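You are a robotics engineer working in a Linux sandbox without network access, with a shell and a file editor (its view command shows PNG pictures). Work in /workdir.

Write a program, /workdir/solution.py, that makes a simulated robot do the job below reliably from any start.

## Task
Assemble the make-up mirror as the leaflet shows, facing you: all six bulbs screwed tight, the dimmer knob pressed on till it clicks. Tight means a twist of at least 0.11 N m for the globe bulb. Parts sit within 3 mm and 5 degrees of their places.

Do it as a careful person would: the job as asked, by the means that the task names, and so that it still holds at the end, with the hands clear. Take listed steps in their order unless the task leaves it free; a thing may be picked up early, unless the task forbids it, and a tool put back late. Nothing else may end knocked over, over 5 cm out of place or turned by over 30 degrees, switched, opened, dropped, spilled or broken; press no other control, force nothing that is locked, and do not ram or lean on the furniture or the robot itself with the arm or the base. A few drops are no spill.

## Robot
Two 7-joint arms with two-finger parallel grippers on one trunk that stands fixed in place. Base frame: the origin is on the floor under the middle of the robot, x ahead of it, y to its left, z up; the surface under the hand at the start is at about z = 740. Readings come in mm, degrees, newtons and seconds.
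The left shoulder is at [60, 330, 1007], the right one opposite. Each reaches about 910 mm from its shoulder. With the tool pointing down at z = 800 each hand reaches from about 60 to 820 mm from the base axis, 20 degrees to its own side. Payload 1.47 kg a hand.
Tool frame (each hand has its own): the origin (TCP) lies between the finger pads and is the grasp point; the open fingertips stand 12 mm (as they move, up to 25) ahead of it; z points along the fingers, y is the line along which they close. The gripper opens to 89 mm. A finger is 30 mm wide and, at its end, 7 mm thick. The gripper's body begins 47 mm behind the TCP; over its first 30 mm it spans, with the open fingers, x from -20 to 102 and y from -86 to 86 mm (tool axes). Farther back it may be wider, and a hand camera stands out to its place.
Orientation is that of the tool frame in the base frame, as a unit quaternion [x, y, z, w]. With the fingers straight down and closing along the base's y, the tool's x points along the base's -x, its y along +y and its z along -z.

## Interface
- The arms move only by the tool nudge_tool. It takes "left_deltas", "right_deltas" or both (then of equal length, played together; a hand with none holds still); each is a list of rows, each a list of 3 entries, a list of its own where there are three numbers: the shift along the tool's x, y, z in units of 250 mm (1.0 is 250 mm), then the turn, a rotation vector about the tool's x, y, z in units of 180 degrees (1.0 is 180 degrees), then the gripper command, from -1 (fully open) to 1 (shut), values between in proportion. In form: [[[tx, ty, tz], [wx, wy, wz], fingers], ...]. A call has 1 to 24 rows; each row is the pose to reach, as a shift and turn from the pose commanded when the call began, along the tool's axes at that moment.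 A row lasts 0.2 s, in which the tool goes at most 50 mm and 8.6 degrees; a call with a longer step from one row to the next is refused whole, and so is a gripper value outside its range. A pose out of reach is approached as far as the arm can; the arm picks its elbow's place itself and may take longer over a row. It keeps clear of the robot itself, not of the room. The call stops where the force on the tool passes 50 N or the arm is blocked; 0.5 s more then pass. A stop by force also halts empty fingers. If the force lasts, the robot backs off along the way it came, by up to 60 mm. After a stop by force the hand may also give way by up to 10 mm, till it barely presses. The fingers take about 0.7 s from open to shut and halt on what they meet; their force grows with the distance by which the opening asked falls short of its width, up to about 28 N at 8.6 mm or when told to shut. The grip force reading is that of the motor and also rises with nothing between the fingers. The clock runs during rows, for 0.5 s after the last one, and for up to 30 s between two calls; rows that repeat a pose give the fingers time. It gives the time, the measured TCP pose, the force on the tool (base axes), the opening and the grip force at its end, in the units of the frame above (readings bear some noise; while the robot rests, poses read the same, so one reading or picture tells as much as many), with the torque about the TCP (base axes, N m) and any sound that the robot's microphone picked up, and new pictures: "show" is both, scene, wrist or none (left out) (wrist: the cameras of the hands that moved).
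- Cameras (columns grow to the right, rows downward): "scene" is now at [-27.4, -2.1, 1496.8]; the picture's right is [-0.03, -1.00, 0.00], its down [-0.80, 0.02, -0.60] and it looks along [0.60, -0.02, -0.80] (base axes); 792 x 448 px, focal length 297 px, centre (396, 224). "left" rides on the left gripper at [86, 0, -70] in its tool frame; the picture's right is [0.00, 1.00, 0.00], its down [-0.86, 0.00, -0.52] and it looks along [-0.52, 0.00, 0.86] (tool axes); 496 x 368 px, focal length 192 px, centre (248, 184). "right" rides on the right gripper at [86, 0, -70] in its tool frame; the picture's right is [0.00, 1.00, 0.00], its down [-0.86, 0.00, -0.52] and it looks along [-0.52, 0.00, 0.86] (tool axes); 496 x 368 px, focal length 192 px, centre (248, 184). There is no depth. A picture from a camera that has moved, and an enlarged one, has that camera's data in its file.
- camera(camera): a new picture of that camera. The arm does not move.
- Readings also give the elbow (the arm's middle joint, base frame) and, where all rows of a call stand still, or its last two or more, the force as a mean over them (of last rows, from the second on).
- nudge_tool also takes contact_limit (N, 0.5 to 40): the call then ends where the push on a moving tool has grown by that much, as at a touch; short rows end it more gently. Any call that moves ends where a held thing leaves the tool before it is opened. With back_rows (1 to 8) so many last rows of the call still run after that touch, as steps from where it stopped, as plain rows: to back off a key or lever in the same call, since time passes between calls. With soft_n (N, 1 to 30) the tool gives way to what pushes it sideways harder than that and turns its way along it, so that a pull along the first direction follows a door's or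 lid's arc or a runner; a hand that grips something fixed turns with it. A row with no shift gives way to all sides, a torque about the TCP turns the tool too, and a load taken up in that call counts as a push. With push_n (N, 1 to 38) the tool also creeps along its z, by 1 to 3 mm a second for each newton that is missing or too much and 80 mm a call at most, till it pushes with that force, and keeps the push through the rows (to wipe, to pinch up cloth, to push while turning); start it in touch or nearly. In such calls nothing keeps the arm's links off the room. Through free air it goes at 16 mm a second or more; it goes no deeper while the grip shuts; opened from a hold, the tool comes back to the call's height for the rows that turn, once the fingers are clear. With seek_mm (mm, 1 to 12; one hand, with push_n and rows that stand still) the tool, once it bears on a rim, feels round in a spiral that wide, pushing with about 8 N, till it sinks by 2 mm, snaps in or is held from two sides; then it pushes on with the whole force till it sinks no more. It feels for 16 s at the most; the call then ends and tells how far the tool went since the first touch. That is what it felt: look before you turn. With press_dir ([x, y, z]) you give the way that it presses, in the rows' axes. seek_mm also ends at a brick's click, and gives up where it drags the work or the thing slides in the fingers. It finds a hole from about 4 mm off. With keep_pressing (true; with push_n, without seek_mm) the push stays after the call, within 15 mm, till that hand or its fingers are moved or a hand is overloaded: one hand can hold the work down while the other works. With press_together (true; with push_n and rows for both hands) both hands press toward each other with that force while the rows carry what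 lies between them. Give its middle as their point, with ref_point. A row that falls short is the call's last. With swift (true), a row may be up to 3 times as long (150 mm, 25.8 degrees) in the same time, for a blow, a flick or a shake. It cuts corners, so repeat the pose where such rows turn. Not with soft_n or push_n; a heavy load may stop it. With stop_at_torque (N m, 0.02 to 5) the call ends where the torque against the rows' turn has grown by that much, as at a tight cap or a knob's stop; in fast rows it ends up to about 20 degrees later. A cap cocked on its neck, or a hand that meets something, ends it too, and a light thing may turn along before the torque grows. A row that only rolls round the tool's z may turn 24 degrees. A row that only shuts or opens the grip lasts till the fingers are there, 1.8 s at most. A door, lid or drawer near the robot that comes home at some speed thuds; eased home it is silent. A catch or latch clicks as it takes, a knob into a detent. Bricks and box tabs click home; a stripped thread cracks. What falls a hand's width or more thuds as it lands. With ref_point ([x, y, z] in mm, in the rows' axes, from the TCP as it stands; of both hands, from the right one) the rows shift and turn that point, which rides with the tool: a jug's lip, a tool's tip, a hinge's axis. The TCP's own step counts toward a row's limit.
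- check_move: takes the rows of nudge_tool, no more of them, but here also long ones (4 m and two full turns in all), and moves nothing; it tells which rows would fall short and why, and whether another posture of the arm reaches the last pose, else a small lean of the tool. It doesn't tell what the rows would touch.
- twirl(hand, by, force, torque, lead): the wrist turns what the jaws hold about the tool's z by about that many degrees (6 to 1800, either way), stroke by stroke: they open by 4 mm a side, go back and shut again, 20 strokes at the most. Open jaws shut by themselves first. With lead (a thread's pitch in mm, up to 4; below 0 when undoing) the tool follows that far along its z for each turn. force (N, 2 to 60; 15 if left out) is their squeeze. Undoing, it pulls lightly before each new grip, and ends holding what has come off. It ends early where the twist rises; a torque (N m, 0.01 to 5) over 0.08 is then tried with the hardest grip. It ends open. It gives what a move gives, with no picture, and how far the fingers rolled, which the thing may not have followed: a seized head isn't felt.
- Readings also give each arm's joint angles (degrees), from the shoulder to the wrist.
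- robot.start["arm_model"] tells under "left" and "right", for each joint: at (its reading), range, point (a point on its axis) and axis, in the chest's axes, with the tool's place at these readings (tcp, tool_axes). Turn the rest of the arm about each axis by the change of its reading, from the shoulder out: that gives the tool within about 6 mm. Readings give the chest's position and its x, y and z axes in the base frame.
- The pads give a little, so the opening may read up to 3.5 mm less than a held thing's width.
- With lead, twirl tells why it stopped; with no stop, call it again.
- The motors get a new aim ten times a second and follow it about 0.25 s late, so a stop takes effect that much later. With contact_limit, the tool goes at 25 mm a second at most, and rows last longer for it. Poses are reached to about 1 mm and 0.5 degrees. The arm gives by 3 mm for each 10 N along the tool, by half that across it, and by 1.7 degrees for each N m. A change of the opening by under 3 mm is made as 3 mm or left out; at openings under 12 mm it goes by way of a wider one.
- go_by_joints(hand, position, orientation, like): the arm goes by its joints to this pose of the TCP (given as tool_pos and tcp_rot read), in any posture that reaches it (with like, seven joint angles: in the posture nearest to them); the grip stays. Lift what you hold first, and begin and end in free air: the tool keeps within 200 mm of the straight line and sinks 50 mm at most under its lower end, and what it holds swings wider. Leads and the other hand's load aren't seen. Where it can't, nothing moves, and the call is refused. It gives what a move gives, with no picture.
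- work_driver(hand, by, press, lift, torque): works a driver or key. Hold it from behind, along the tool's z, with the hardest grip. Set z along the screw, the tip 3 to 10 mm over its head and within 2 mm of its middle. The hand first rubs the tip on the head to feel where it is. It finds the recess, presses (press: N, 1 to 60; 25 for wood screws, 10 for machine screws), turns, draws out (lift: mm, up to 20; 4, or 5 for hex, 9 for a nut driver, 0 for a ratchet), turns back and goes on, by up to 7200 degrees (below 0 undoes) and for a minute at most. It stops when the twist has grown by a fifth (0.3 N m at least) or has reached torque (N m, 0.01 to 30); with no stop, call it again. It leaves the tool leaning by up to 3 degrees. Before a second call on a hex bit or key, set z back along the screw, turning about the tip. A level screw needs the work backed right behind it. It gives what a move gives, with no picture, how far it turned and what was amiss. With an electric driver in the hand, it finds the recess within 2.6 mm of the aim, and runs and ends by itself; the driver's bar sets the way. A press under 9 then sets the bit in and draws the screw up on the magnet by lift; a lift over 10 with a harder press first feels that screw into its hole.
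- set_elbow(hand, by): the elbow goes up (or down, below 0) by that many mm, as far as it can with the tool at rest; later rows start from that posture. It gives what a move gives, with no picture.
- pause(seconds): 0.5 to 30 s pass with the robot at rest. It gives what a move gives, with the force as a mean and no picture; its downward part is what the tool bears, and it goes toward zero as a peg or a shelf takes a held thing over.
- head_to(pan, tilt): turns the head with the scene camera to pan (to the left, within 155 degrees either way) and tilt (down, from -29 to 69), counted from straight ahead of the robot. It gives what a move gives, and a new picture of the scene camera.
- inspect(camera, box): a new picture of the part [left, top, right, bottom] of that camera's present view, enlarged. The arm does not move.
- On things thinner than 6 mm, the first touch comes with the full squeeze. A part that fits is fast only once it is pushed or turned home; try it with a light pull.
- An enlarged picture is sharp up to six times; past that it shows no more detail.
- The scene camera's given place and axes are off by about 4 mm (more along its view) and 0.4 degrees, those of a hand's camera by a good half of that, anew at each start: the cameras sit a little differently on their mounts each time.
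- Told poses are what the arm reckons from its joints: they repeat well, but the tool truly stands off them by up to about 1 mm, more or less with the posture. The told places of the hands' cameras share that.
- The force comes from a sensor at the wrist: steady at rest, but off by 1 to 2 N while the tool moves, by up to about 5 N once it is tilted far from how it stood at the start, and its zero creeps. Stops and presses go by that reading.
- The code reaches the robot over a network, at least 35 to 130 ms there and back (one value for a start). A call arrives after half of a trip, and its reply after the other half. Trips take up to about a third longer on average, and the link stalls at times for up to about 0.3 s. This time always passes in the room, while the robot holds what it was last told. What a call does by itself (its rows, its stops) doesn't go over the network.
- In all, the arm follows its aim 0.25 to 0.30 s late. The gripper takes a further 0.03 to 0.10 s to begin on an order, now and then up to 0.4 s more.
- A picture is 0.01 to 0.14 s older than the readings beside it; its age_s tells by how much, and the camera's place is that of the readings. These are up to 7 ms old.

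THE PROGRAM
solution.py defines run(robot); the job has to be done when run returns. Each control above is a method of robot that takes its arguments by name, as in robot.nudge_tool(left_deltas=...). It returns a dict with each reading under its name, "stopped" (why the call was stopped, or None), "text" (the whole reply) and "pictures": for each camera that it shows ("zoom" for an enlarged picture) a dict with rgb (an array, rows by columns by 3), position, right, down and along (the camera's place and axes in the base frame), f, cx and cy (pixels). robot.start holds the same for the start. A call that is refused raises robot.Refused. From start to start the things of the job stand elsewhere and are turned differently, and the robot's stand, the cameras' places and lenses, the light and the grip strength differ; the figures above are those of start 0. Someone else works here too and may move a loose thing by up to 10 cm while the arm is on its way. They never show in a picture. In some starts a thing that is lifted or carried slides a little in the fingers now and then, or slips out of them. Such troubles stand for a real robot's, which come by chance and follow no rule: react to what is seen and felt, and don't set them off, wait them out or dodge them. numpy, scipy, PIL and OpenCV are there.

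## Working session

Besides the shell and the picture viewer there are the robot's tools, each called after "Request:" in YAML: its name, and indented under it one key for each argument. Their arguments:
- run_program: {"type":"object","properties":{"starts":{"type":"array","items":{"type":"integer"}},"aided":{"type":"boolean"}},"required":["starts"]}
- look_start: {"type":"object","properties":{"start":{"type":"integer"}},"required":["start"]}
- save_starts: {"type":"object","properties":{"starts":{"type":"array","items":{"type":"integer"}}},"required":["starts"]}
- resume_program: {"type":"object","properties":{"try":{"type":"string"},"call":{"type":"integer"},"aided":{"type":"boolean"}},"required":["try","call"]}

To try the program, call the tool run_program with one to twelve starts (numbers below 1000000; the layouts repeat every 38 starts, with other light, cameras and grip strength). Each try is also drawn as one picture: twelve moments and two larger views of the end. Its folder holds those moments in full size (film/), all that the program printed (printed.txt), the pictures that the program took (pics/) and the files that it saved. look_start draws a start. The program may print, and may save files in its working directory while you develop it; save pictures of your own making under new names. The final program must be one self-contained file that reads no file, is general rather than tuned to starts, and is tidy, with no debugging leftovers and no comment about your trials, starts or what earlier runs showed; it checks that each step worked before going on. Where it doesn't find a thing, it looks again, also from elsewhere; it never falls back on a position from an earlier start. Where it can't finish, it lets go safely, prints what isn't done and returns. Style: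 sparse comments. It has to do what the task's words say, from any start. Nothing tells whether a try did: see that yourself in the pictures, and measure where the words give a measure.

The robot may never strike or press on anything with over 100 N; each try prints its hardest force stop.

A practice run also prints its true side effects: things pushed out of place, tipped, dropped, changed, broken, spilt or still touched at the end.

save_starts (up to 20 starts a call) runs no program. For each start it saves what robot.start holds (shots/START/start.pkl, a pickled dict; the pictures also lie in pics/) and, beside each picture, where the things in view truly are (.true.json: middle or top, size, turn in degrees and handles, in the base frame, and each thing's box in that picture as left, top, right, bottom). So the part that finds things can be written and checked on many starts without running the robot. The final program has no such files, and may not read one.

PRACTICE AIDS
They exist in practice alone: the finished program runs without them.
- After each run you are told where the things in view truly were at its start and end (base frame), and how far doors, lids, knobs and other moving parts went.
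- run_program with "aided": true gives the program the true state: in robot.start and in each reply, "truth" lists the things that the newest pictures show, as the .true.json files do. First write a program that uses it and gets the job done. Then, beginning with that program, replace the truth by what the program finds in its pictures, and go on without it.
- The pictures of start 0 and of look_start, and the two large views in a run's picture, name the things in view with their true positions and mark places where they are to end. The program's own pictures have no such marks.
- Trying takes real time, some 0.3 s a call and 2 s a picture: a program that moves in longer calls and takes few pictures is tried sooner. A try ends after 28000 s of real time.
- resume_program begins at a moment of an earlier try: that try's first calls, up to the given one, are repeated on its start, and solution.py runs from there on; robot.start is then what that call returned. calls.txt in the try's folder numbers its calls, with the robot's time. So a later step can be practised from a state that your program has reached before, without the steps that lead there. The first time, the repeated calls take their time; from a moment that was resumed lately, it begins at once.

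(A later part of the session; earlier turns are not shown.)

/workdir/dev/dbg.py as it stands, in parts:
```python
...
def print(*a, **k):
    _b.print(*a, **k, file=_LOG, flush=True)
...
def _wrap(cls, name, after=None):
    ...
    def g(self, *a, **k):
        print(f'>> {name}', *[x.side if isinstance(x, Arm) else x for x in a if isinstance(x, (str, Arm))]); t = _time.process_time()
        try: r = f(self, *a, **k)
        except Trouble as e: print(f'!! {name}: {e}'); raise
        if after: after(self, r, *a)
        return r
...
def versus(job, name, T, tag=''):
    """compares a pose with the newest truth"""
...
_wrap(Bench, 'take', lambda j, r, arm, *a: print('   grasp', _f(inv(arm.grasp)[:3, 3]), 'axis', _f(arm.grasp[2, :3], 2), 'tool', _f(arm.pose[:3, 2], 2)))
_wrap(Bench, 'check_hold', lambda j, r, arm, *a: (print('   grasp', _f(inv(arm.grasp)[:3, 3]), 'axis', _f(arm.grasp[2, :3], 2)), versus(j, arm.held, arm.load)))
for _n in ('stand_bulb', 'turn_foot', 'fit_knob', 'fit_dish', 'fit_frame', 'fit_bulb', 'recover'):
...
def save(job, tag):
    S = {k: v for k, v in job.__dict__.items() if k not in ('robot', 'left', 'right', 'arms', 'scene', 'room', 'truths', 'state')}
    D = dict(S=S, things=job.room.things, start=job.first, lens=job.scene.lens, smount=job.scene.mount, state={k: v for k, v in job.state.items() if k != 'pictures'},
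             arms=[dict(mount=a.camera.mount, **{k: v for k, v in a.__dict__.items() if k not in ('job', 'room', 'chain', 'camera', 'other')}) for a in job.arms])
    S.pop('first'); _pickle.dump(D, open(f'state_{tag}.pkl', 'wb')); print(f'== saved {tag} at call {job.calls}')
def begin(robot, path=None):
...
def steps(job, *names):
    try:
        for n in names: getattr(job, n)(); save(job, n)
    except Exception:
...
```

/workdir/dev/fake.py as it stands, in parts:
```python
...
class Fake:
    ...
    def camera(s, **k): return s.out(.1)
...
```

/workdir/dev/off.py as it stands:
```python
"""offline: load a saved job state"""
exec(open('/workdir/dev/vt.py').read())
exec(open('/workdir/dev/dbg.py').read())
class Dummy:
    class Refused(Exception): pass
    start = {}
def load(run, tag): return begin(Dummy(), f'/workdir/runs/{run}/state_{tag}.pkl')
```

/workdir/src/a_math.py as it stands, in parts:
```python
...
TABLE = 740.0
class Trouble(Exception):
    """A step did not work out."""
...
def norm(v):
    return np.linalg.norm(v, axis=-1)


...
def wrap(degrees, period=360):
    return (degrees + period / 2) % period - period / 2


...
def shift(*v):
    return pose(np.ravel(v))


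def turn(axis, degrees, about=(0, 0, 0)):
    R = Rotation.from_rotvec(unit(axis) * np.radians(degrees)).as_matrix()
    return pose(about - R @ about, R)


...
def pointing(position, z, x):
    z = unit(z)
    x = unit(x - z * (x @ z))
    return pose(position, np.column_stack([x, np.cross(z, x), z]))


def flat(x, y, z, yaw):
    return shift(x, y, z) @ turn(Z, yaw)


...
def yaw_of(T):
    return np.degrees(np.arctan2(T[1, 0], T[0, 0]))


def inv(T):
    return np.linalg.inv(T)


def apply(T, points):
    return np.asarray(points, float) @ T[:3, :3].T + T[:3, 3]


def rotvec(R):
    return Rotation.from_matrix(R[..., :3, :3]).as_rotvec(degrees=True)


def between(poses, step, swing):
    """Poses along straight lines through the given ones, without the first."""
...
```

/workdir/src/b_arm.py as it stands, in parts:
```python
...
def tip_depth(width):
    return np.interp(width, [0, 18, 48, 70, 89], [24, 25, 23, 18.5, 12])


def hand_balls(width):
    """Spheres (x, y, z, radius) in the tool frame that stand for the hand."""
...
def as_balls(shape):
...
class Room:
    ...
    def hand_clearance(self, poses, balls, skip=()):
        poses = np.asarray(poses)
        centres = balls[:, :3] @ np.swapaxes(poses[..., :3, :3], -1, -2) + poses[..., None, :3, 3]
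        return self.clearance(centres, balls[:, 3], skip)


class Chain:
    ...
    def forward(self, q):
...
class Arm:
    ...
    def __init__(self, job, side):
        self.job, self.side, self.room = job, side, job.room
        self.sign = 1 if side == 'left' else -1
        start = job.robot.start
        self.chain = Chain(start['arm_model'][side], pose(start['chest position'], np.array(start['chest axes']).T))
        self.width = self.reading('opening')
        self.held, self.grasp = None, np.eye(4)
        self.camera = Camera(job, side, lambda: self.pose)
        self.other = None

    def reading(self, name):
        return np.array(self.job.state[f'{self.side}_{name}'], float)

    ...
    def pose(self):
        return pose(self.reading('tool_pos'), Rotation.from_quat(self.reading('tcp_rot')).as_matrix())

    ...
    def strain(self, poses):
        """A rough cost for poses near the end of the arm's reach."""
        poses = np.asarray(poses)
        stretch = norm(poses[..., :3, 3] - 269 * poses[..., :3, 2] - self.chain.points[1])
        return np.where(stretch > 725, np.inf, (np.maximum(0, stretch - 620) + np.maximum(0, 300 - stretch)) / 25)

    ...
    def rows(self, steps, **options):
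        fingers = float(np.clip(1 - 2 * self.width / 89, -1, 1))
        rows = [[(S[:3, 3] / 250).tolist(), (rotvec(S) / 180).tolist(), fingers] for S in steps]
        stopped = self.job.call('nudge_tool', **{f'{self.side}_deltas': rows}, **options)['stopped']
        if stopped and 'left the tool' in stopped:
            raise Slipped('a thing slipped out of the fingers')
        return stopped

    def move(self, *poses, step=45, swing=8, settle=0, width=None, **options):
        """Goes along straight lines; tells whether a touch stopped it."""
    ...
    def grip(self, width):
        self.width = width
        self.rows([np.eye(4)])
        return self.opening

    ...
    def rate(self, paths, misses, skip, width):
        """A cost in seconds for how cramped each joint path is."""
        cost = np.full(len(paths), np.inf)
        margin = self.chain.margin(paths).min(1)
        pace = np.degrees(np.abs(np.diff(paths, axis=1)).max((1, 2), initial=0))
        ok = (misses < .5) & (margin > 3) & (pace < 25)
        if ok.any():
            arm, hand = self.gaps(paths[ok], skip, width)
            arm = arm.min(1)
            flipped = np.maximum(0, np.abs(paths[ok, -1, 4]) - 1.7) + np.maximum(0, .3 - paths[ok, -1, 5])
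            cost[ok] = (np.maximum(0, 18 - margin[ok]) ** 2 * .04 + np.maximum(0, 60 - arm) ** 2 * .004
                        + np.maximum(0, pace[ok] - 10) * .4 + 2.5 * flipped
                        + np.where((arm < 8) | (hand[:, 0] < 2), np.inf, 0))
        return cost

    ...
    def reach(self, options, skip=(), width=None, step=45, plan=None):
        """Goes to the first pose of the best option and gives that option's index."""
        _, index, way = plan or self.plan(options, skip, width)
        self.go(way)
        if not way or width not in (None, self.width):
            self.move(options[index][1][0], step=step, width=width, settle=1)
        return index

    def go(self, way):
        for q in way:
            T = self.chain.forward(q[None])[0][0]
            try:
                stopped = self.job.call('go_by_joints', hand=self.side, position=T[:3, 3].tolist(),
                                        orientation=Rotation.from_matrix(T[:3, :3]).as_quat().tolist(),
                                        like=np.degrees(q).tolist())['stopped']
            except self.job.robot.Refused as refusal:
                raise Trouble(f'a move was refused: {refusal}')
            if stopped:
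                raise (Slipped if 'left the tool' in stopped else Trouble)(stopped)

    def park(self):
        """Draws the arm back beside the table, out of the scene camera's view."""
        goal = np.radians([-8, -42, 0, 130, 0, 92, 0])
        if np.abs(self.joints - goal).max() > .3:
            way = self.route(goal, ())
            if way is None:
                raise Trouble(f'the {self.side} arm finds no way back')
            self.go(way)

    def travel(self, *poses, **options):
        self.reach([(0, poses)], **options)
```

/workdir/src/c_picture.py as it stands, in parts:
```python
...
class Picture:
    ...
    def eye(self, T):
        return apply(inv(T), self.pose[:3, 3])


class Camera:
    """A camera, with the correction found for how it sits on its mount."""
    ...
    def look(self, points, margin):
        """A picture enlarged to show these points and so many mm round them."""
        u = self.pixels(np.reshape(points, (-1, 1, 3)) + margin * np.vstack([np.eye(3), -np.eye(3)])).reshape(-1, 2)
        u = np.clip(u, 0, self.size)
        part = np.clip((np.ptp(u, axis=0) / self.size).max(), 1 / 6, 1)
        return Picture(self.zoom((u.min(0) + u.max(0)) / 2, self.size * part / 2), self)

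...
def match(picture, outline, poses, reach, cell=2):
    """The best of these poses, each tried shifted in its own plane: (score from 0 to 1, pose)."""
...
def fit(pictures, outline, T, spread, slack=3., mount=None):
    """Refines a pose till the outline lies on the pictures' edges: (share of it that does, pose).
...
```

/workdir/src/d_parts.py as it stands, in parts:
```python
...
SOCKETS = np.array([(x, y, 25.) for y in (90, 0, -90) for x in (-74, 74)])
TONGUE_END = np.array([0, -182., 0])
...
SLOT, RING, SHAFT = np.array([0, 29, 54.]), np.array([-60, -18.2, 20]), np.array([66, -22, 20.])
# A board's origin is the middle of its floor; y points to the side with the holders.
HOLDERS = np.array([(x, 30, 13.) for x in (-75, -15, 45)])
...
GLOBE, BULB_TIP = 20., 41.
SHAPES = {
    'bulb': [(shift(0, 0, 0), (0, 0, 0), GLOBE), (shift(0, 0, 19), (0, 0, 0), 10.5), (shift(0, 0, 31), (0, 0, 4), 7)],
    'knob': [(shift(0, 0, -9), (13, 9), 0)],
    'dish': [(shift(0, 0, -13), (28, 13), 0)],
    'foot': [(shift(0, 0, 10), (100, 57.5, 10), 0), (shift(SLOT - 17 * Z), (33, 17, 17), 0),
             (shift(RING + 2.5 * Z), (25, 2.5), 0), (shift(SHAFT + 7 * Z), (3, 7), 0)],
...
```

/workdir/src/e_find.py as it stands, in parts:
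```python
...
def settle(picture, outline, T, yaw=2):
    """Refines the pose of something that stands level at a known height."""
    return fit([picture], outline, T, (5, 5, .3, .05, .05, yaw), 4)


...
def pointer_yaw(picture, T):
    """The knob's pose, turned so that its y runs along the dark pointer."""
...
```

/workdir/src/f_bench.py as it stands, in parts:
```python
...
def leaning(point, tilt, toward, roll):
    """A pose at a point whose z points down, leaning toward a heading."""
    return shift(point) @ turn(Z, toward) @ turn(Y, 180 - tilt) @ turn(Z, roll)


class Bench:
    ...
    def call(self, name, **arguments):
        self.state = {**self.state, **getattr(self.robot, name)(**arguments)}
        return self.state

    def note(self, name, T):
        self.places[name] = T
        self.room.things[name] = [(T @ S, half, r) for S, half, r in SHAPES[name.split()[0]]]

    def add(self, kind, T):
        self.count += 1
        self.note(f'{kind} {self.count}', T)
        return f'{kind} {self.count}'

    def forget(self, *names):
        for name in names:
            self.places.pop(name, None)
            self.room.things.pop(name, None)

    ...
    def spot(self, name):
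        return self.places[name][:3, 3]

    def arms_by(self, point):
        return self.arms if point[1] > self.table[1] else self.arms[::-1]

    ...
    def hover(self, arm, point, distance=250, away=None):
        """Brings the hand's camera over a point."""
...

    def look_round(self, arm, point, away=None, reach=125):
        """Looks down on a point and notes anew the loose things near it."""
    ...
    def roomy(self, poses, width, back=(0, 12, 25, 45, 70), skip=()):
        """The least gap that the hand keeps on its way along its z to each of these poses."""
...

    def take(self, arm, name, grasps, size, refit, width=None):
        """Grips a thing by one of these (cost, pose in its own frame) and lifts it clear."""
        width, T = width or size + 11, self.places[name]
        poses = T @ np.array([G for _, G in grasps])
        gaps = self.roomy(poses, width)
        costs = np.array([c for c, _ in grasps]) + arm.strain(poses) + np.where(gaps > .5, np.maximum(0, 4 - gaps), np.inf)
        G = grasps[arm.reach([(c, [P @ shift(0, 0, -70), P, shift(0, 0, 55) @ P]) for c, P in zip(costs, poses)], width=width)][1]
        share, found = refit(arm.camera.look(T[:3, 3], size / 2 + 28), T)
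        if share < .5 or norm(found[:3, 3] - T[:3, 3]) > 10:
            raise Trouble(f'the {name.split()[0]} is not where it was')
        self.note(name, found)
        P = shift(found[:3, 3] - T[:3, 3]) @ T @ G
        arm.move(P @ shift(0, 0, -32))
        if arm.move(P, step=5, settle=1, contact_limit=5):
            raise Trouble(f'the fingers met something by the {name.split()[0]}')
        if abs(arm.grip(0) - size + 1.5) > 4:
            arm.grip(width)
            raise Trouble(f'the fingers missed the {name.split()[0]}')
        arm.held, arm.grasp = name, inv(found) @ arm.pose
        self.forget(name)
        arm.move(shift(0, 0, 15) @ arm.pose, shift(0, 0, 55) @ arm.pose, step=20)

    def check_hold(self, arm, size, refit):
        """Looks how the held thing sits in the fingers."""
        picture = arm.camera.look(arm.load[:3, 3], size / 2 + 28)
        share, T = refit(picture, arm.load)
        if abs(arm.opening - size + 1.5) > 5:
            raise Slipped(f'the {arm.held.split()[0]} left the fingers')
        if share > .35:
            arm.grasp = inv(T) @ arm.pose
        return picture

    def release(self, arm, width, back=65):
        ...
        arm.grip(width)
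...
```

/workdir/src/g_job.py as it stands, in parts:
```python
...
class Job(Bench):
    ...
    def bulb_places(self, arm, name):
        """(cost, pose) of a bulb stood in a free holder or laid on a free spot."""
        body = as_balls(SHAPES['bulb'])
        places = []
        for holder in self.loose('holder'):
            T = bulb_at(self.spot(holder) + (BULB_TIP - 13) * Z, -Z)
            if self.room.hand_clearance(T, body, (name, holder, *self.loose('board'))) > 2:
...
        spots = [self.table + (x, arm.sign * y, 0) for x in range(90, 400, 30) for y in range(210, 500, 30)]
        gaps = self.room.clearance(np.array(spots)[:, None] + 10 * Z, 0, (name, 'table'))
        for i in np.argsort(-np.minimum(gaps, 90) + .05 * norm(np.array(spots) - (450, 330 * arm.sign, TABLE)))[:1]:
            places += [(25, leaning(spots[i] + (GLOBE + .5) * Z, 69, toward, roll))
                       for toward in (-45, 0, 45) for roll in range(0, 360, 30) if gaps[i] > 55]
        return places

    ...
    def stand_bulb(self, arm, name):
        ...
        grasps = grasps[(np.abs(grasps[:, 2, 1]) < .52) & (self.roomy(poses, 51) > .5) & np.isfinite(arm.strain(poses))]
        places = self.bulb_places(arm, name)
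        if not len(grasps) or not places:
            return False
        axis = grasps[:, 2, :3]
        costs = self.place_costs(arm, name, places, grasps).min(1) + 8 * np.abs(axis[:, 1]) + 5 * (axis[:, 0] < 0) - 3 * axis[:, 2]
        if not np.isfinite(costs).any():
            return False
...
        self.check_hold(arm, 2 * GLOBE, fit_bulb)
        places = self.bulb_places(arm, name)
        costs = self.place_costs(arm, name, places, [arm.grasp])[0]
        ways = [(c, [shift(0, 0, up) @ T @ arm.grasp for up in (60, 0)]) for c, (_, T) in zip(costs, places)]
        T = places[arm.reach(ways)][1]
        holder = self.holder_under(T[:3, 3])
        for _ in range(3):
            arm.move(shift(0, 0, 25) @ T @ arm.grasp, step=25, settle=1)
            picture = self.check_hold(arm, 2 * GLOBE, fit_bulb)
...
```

```bash
cd /workdir; python3 - <<'E'
s=open('/workdir/src/b_arm.py').read()
a=s.index("    def go(self, way):"); b=s.index("    def park(self):")
s=s[:a]+'''    def go(self, way, halvings=3):
        for q in way:
            T = self.chain.forward(q[None])[0][0]
            try:
                stopped = self.job.call('go_by_joints', hand=self.side, position=T[:3, 3].tolist(),
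                                        orientation=Rotation.from_matrix(T[:3, :3]).as_quat().tolist(),
                                        like=np.degrees(q).tolist())['stopped']
            except self.job.robot.Refused as refusal:
                if not halvings:
                    raise Trouble(f'a move was refused: {refusal}')
                stopped = self.go([(self.joints + q) / 2, q], halvings - 1)
            if stopped:
                raise (Slipped if 'left the tool' in stopped else Trouble)(stopped)

'''+s[b:]
s=s.replace('''        self.camera = Camera(job, side, lambda: self.pose)
''','''        self.bias = np.zeros(3)
        self.bias = start['pictures'][side]['position'] - apply(self.pose, (86, 0, -70))
        self.camera = Camera(job, side, lambda: self.pose)
''')
s=s.replace("return pose(self.reading('tool_pos'), Rotation","return pose(self.reading('tool_pos') + self.bias, Rotation")
s=s.replace('''            flipped = np.maximum(0, np.abs(paths[ok, -1, 4]) - 1.7) + np.maximum(0, .3 - paths[ok, -1, 5])
''','''            flipped = np.maximum(0, np.abs(paths[ok, -1, 4]) - 1.7) + np.maximum(0, .3 - paths[ok, -1, 5])
            flipped += 3 * np.maximum(0, paths[ok, :, 3].max(1) - 2.6)
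''')
open('/workdir/src/b_arm.py','w').write(s)

s=open('/workdir/src/f_bench.py').read()
a=s.index("    def take(self"); b=s.index("    def check_hold")
s=s[:a]+'''    def take(self, arm, name, grasps, size, refit, view=48):
        """Grips a thing by the best of (cost, grasp in its own frame, poses it is to pass); gives that one's index."""
        width, T = size + 11, self.places[name]
        poses = T @ np.array([grasp[1] for grasp in grasps])
        gaps = self.roomy(poses, width)
        costs = arm.strain(poses) + np.where(gaps > .5, np.maximum(0, 4 - gaps), np.inf)
        index = arm.reach([(c + cost, [P @ shift(0, 0, -70), P] + [S @ G for S in then or [shift(0, 0, 55) @ T]])
                           for c, P, (cost, G, then) in zip(costs, poses, grasps)], width=width)
        share, found = refit(arm.camera.look(T[:3, 3], view), T)
        if share < .45 or norm(found[:3, 3] - T[:3, 3]) > 10:
            raise Trouble(f'the {name.split()[0]} is not where it was')
        self.note(name, found)
        P = shift(found[:3, 3] - T[:3, 3]) @ turn(Z, rotvec(found @ inv(T))[2], T[:3, 3]) @ poses[index]
        arm.move(P @ shift(0, 0, -32))
        if arm.move(P, step=5, settle=1, contact_limit=5):
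            raise Trouble(f'the fingers met something by the {name.split()[0]}')
        if abs(arm.grip(0) - size + 1.5) > 4:
            arm.grip(width)
            raise Trouble(f'the fingers missed the {name.split()[0]}')
        arm.held, arm.grasp = name, inv(found) @ arm.pose
        self.forget(name)
        return index

    def lift(self, arm):
        arm.move(shift(0, 0, 15) @ arm.pose, shift(0, 0, 55) @ arm.pose, step=20, settle=1)

'''+s[b:]
open('/workdir/src/f_bench.py','w').write(s)

s=open('/workdir/src/g_job.py').read()
s=s.replace("""        self.take(arm, name, list(zip(costs, grasps)), 2 * GLOBE, fit_bulb)
""","""        self.take(arm, name, [(c, G, None) for c, G in zip(costs, grasps)], 2 * GLOBE, fit_bulb)
        self.lift(arm)
""")
s=s.replace("places += [(0, T @ turn(Z, roll)) for roll in range(0, 360, 30)]","places += [(8 * (self.arms_by(T[:3, 3])[0] is not arm), T @ turn(Z, roll)) for roll in range(0, 360, 30)]")
open('/workdir/src/g_job.py','w').write(s)
s=open('/workdir/src/e_find.py').read()
s+='''

def fit_foot(picture, T):
    return settle(picture, foot_outline, T)


def fit_dish(picture, T):
    return fit([picture], dish_outline, T, (3, 3, 1.5, 3, 3, 0), 4)


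def fit_knob(picture, T):
    share, T = fit([picture], knob_outline, T, (3, 3, 1, 1.5, 1.5, 0), 3.5)
    return share, pointer_yaw(picture, T)
'''
open('/workdir/src/e_find.py','w').write(s)
E
cat > src/h_foot.py <<'E'

    # -- 1: the foot

    def foot_goal(self):
        """A clear place near the robot where the foot, with the frame in it, faces the robot."""
        rest = self.spot('rest')
        poses = np.array([flat(rest[0] + x, self.table[1] + y, TABLE, -90) for x in range(150, 330, 5) for y in range(-90, 91, 10)])
        frame = as_balls([(FRAME_SEAT @ S, half, r) for S, half, r in SHAPES['frame'][:1]])
        gaps = self.room.hand_clearance(poses, np.vstack([as_balls(SHAPES['foot']), frame]), ('foot', 'table'))
        x, y = poses[:, 0, 3], poses[:, 1, 3]
        cost = x / 8 + np.abs(y) / 60 + np.abs(y - self.table[1]) ** 2 / 2500 + np.maximum(0, 13 - gaps) * 2
        return poses[np.argmin(cost)]

    def foot_path(self, A, B):
        """A cost and poses that carry the foot from A to B, as low as can be."""
        body, swing = as_balls(SHAPES['foot']), wrap(yaw_of(B) - yaw_of(A))
        middle = (A[:3, 3] + B[:3, 3]) / 2
        turning = sorted((middle + (x, y, 0) for x in range(-30, 91, 20) for y in range(-90, 91, 30)),
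                         key=lambda p: norm(p - A[:3, 3]) + norm(p - B[:3, 3]))
        for height in (9, 24, 80):
            up = shift(0, 0, height)
            for point in [None] + turning:
                turns = [] if point is None else [flat(*point, yaw_of(A) + swing * s) for s in (0, .5, 1)]
                path = [up @ T for T in (A, *turns, B)]
                gaps = self.room.hand_clearance(path[:1] + between(path, 15, 6), body, ('foot', 'table'))
                ramp = np.arange(len(gaps)) * 1.5 - .5
                if (gaps > np.minimum(7, np.minimum(gaps[0] + ramp, gaps[-1] + ramp[::-1]))).all():
                    return height / 4 + len(gaps) / 10, path + [B]
        return np.inf, [B]

    def foot_moves(self, arm, A, goal):
        """(cost, grasp, path) for carrying the foot to its goal or a part of the way."""
        body, swing = as_balls(SHAPES['foot']), wrap(yaw_of(goal) - yaw_of(A))
        ends = [(0, goal)]
        for share in (.7, .5, .3, 0):
            stops = np.array([shift(x, y, 0) @ goal @ turn(Z, (share - 1) * swing) for x in range(0, 91, 10) for y in range(-60, 61, 20)])
            stops = stops[self.room.hand_clearance(stops, body, ('foot', 'table')) > 10]
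            ends += [(15 + abs(swing) * (1 - share) / 8, B) for B in stops[np.argsort(norm(stops[:, :3, 3] - goal[:3, 3]))[:1]]
                     if abs(swing) * share > 15 or norm(B[:3, 3] - A[:3, 3]) > 30]
        moves = []
        for base, B in ends:
            cost, path = self.foot_path(A, B)
            for tilt, toward, roll in [(t, d, r) for t in (0, 12, 24, 36, 46) for d in (0, 180)[:2 if t else 1] for r in (0, 180)]:
                G = leaning(SLOT - (15 - tilt / 9) * Z, tilt, toward, roll) @ shift(0, 0, -12)
                moves.append((base + cost + tilt / 15 + arm.strain(np.array(path) @ G).max(), G, path))
        return moves

    def look_at_foot(self, arm, local=(0, 0, 20)):
        point = apply(self.places['foot'], local)
        self.hover(arm, point, 230)
        picture = arm.camera.look(point, 140)
        score, T = match(picture, foot_outline, [self.places['foot'] @ turn(Z, a) for a in range(-6, 7, 2)], 12)
        share, T = fit_foot(picture, T)
        if share < .5:
            raise Trouble('the foot is not where it was')
        self.note('foot', T)
        return T

    def turn_foot(self):
        goal = self.foot_goal()
        for _ in range(5):
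            A = self.places['foot']
            if abs(wrap(yaw_of(A) + 90)) < 2 and norm(A[:3, 3] - goal[:3, 3]) < 12:
                return
            moves = {arm: self.foot_moves(arm, A, goal) for arm in self.arms}
            arm = min(self.arms, key=lambda a: min(m[0] + a.strain(A @ m[1]) for m in moves[a]))
            arm.other.park()
            path = moves[arm][self.take(arm, 'foot', moves[arm], 33.5, fit_foot, 105)][2]
            arm.move(shift(0, 0, path[0][2, 3] - TABLE) @ arm.pose, step=6, settle=1)
            arm.move(*[T @ arm.grasp for T in path[1:-1]], step=15, swing=6, settle=1)
            arm.move(shift(0, 0, 8) @ path[-1] @ arm.grasp, step=20)
            arm.move(path[-1] @ arm.grasp, step=2, settle=1)
            self.release(arm, 48)
            self.note('foot', path[-1])
            self.look_at_foot(arm)
        raise Trouble('the foot does not face the robot')

    # -- 2 and 3: the knob and the dish

    def fetch_round(self, name, seat, size, refit, depths, rolls):
        """Brings the knob or the dish over its seat on the foot; gives the arm that holds it."""
        arm = self.arms_by(self.spot(name))[0]
        arm.other.park()
        self.look_round(arm, self.spot(name))
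        share, T = refit(arm.camera.look(self.spot(name), size), self.places[name])
        if share < .45:
            raise Trouble(f'the {name} is not where it was')
        self.note(name, T)
        seats = np.array([self.places['foot'] @ seat @ turn(Z, roll) for roll in rolls])
        grasps = [(tilt / 6 - depth / 3, leaning(-depth * Z, tilt, toward, roll) @ shift(0, 0, -tip_depth(size) - tilt / 4))
                  for depth in depths for tilt in (0, 14, 28) for toward in range(0, 360, 20) for roll in ((0, 180) if tilt else (0,))]

        def costs(G):
            gaps = self.roomy(seats @ G, size + 11, skip=(name,))
            return arm.strain(seats @ G) + np.where(gaps > .5, np.maximum(0, 5 - gaps), np.inf)

        self.take(arm, name, [(c + costs(G).min(), G, None) for c, G in grasps], size, refit)
        self.lift(arm)
        self.check_hold(arm, size, refit)
        ways = [(c, [shift(0, 0, up) @ S @ arm.grasp for up in (75, 0)]) for c, S in zip(costs(arm.grasp), seats)]
        seat = seat @ turn(Z, rolls[arm.reach(ways)])
        picture = arm.camera.look(apply(self.places['foot'] @ seat, -15 * Z), 75)
        share, T = fit_foot(picture, self.places['foot'])
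        if share < .3:
            raise Trouble('the foot is not where it was')
        self.note('foot', T)
        arm.move(shift(0, 0, 28) @ T @ seat @ arm.grasp, step=20, settle=1)
        self.check_hold(arm, size, refit)
        return arm, T @ seat

    def fit_knob(self):
        arm, seat = self.fetch_round('knob', shift(SHAFT + 19 * Z), 26, fit_knob, (14.5, 12), (0,))
        arm.camera.look(seat[:3, 3], 35)
        arm.move(shift(0, 0, 17) @ seat @ arm.grasp, step=6, settle=1)
        arm.move(seat @ arm.grasp, step=1.5, settle=1, contact_limit=3)
        arm.camera.look(seat[:3, 3], 35)
        for push in (10, 20, 30):
            arm.rows([np.eye(4)] * 8, push_n=push, press_dir=(-arm.pose[2, :3]).tolist())
            self.check_hold(arm, 26, fit_knob)
            if 'click' in self.state['text']:
                break
        self.release(arm, 37)
        self.fitted.add('knob')

    def fit_dish(self):
        arm, seat = self.fetch_round('dish', shift(RING + 26 * Z), 56, fit_dish, (16, 12), range(0, 360, 20))
        arm.move(shift(0, 0, 9) @ seat @ arm.grasp, step=10, settle=1)
        arm.move(shift(0, 0, .3) @ seat @ arm.grasp, step=1.5, settle=1, contact_limit=3)
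        self.release(arm, 67)
        self.fitted.add('dish')
        versus(self, 'dish', seat)
E
cat > src/i_frame.py <<'E'

    # -- 4: the frame

    def raise_frame(self, arm):
        """Takes the frame by its top edge, tips it up on its tongue, takes it deeper and lifts it."""
        F, pitch, width = self.places['frame'], 35, 48
        edge = np.array([0, 120, -9.])

        def grasp(depth, side, over=0, lean=0):
            return turn(X, lean, edge) @ pointing((0, 144 - depth, over), -Y, side * X)

        def tipped(degrees):
            T = turn(F[:3, 0], min(degrees, 17), apply(F, (0, -100, -9))) @ F
            return turn(F[:3, 0], max(degrees - 17, 0), apply(T, TONGUE_END - 9 * Z)) @ T

        ways = [[shift(0, 0, 70) @ G @ shift(0, 0, -50), G @ shift(0, 0, -30), G, shift(0, 0, 170) @ G @ shift(0, 0, 60)]
                for G in (F @ grasp(16, side, width / 2 - 13, pitch) for side in (-1, 1))]
        gaps = [self.room.hand_clearance(between(way[:3], 15, 8), hand_balls(width), ('frame',)).min() for way in ways]
        side = (-1, 1)[arm.reach([(max(0, 8 - gap) if gap > 0 else np.inf, way) for gap, way in zip(gaps, ways)], width=width)]
        picture = arm.camera.look(apply(F, SOCKETS), 20)
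        share, F = settle(picture, frame_outline, F)
        if share < .4:
            raise Trouble('the frame is not where it was')
        G = F @ grasp(16, side, width / 2 - 13, pitch)
        arm.move(G @ shift(0, 0, -30), settle=1)
        if arm.move(G, step=6, settle=1, contact_limit=6) or not 26 < arm.grip(0) < 40:
            arm.grip(width)
            raise Trouble('the fingers missed the frame')
        arm.move(*[tipped(a) @ grasp(18, side, 0, pitch - a) for a in (6, 12, 17, 23, 29, pitch)], step=15, settle=1)
        arm.grip(26)
        arm.move(arm.pose @ shift(0, 0, 36), step=10, settle=1)
        if not 14 < arm.grip(0) < 24:
            raise Trouble('the frame left the fingers')
        arm.held, arm.grasp = 'frame', grasp(54, side)
        self.forget('frame')
        arm.move(shift(0, 0, 90) @ arm.pose, step=15, settle=1)

    def see_frame(self, camera, T, doubt=(6, 6, 6, 3, 3, 3)):
        picture = camera.look(apply(T, [*SOCKETS, TONGUE_END]), 30)
        score, T = match(picture, frame_outline, [T @ turn(Z, a) for a in range(-6, 7, 2)], 16)
        share, T = fit([picture], frame_outline, T, doubt, 5)
        return share, T

    def hand_over(self, giver):
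        """The other hand takes the upright frame by its side."""
        taker = giver.other
        places = [pose((x, self.table[1] / 2 + y * giver.sign, z), np.array([-Y, Z, -X]).T)
                  for x, y, z in ((450, 20, 1020), (420, 50, 1020), (480, 0, 1040), (400, 80, 1040))]
        U = places[giver.reach([(i, [U @ giver.grasp]) for i, U in enumerate(places)], step=30)]
        giver.move(U @ giver.grasp, settle=1)
        share, U = self.see_frame(self.scene, giver.load, (3, 3, 1, 1, 1, 3))
        giver.grasp = inv(U) @ giver.pose
        versus(self, 'frame', U, f'{share:.2f}')
        self.note('frame', U)
        grasps = [pointing((62 * giver.sign, 45, 0), -giver.sign * X, side * Y) for side in (1, -1)]
        G = U @ grasps[taker.reach([(0, [U @ G @ shift(0, 0, -100), U @ G]) for G in grasps], width=45)]
        if taker.move(G, step=6, settle=1, contact_limit=6) or not 14 < taker.grip(0) < 24:
            raise Trouble('the other hand missed the frame')
        giver.grip(50)
        giver.held, taker.held, taker.grasp = None, 'frame', inv(U) @ G
        giver.move(giver.pose @ shift(0, 0, -85), step=25)
        return taker

    def watch_slot(self, arm, seat):
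        """Brings the free hand's camera to where it sees the slot and the lower sockets."""
        point = apply(seat, (0, -100, 0))
        views = [(abs(tilt - 55) / 10, leaning(point, tilt, toward * -arm.sign, roll) @ shift(0, 0, -250) @ inv(arm.camera.offset))
                 for tilt in (45, 55, 65) for toward in (25, 40, 55) for roll in range(0, 360, 30)]
        arm.reach([(cost + arm.strain(T), [T]) for cost, T in views])

    def fit_frame(self):
        F = self.places['frame']
        giver = self.left if F[1, 1] > 0 else self.right
        giver.other.park()
        self.raise_frame(giver)
        arm = self.hand_over(giver)
        save(self, 'handed')
        self.insert_frame(arm)

    def insert_frame(self, arm):
        watcher = arm.other
        watcher.park()
        self.forget('frame')
        seat = self.places['foot'] @ FRAME_SEAT
        sunk = SLOT[2] - apply(FRAME_SEAT, TONGUE_END)[2]
        arm.travel(shift(0, 0, sunk + 45) @ seat @ arm.grasp, seat @ arm.grasp, step=25)
        arm.move(shift(0, 0, sunk + 18) @ seat @ arm.grasp, step=15, settle=1)
        self.note('frame', arm.load)
        self.watch_slot(watcher, seat)
        self.forget('frame')
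        for _ in range(2):
            share, T = fit_foot(watcher.camera.look(self.spot('foot') + 30 * Z, 100), self.places['foot'])
            versus(self, 'foot', T, f'{share:.2f}')
            self.note('foot', T)
            seat = T @ FRAME_SEAT
            share, T = self.see_frame(watcher.camera, arm.load, (3, 3, 3, 1, 1, 3))
            versus(self, 'frame', T, f'{share:.2f} {apply(inv(self.places["foot"]) @ T, TONGUE_END)} {rotvec(inv(seat) @ T)}')
            arm.grasp = inv(T) @ arm.pose
            arm.move(shift(0, 0, sunk + 6) @ seat @ arm.grasp, step=8, swing=2, settle=2)
        watcher.camera.look(apply(self.places['foot'], SLOT), 35)
        save(self, 'above')
        arm.move(shift(0, 0, -20) @ seat @ arm.grasp, step=3, contact_limit=4)
        watcher.camera.look(apply(self.places['foot'], SLOT), 35)
        print('tongue', apply(inv(self.places['foot']) @ arm.load, TONGUE_END))
E
python3 - <<'E'
s=open('/workdir/src/d_parts.py').read()
s=s.replace("# A board's origin","FRAME_SEAT = pose((0, 29, 202), np.array([X, Z, -Y]).T)\n# A board's origin")
open('/workdir/src/d_parts.py','w').write(s)
s=open('/workdir/dev/dbg.py').read()
s=s.replace("_wrap(Bench, 'check_hold'","_wrap(Job, 'look_at_foot', lambda j, r, *a: versus(j, 'foot', r))\n_wrap(Bench, 'check_hold'")
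s=s.replace("print(_tb.format_exc()[-900:]); _b.print('FAILED', _tb.format_exc()[-200:]); save(job, 'failed')","print(_tb.format_exc()[-700:]); _b.print('FAILED', _tb.format_exc()[-100:]); save(job, 'failed'); return True")
open('/workdir/dev/dbg.py','w').write(s)
E
cat > dev/e10.py <<'E'
def run(robot):
    job = begin(robot); steps(job, 'prepare', 'stand_bulbs', 'turn_foot', 'fit_knob', 'fit_dish', 'fit_frame'); job.call('camera', camera='scene')
E
sh dev/mk.sh e10
cat > dev/t6.py <<'E'
exec(open('/workdir/dev/off.py').read())
j=load('011_start1','prepare')
for yaw in (-100,0,90,170):
    A=flat(690,-140,740,yaw); j.note('foot',A); t=time.time(); g=j.foot_goal(); print(g[:3,3],time.time()-t)
    for arm in j.arms:
        M=j.foot_moves(arm,A,g); m=min(M,key=lambda m:m[0]); print(yaw,arm.side,len(M),round(m[0],1),[(T[:3,3].round().tolist(),round(yaw_of(T))) for T in m[2]],round(time.time()-t,1))
E
python3 dev/t6.py
```

```text
[589.58 -71.76 740.  ] 0.11543059349060059
-100 left 90 inf [([690.0, -140.0, 749.0], -100), ([590.0, -72.0, 749.0], -90), ([590.0, -72.0, 740.0], -90)] 0.2
-100 right 90 5.8 [([690.0, -140.0, 749.0], -100), ([590.0, -72.0, 749.0], -90), ([590.0, -72.0, 740.0], -90)] 0.3
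[589.58 -71.76 740.  ] 0.11481642723083496
0 left 90 6.9 [([690.0, -140.0, 749.0], 0), ([590.0, -72.0, 749.0], -90), ([590.0, -72.0, 740.0], -90)] 0.2
0 right 90 5.6 [([690.0, -140.0, 749.0], 0), ([590.0, -72.0, 749.0], -90), ([590.0, -72.0, 740.0], -90)] 0.3
[589.58 -71.76 740.  ] 0.1171562671661377
90 left 90 39.3 [([690.0, -140.0, 749.0], 90), ([630.0, -52.0, 749.0], 36), ([630.0, -52.0, 740.0], 36)] 0.2
90 right 90 7.9 [([690.0, -140.0, 749.0], 90), ([650.0, -106.0, 749.0], 90), ([650.0, -106.0, 749.0], 0), ([650.0, -106.0, 749.0], -90), ([590.0, -72.0, 749.0], -90), ([590.0, -72.0, 740.0], -90)] 0.3
[589.58 -71.76 740.  ] 0.12184476852416992
170 left 90 28.1 [([690.0, -140.0, 749.0], 170), ([620.0, -52.0, 749.0], -120), ([620.0, -52.0, 740.0], -120)] 0.2
170 right 90 4.8 [([690.0, -140.0, 749.0], 170), ([590.0, -72.0, 749.0], -90), ([590.0, -72.0, 740.0], -90)] 0.3
```

```bash
cd /workdir && wc -l src/*.py dev/*.py && cat dev/mk.sh && cat dev/e10.py
```

```text
    95 src/a_math.py
   363 src/b_arm.py
   266 src/c_picture.py
   101 src/d_parts.py
   164 src/e_find.py
   256 src/f_bench.py
   110 src/g_job.py
   131 src/h_foot.py
   104 src/i_frame.py
    77 dev/dbg.py
     2 dev/e10.py
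    14 dev/e11.py
    42 dev/e8.py
    38 dev/e9.py
    42 dev/fake.py
    64 dev/geo.py
     8 dev/geo2.py
    15 dev/geo3.py
    20 dev/k0.py
    23 dev/k1.py
     7 dev/off.py
    17 dev/rect.py
    11 dev/sheet.py
    10 dev/t.py
    14 dev/t1.py
    22 dev/t2.py
     7 dev/t3.py
    25 dev/t4.py
    13 dev/t5.py
     6 dev/t6.py
    10 dev/tab.py
    16 dev/top.py
    80 dev/vt.py
    48 dev/x0.py
    72 dev/x1.py
  2293 total
cd /workdir; cat src/*.py dev/dbg.py dev/$1.py > solution.py; python3 -c "import ast;ast.parse(open('solution.py').read())"
def run(robot):
    job = begin(robot); steps(job, 'prepare', 'stand_bulbs', 'turn_foot', 'fit_knob', 'fit_dish', 'fit_frame'); job.call('camera', camera='scene')
```

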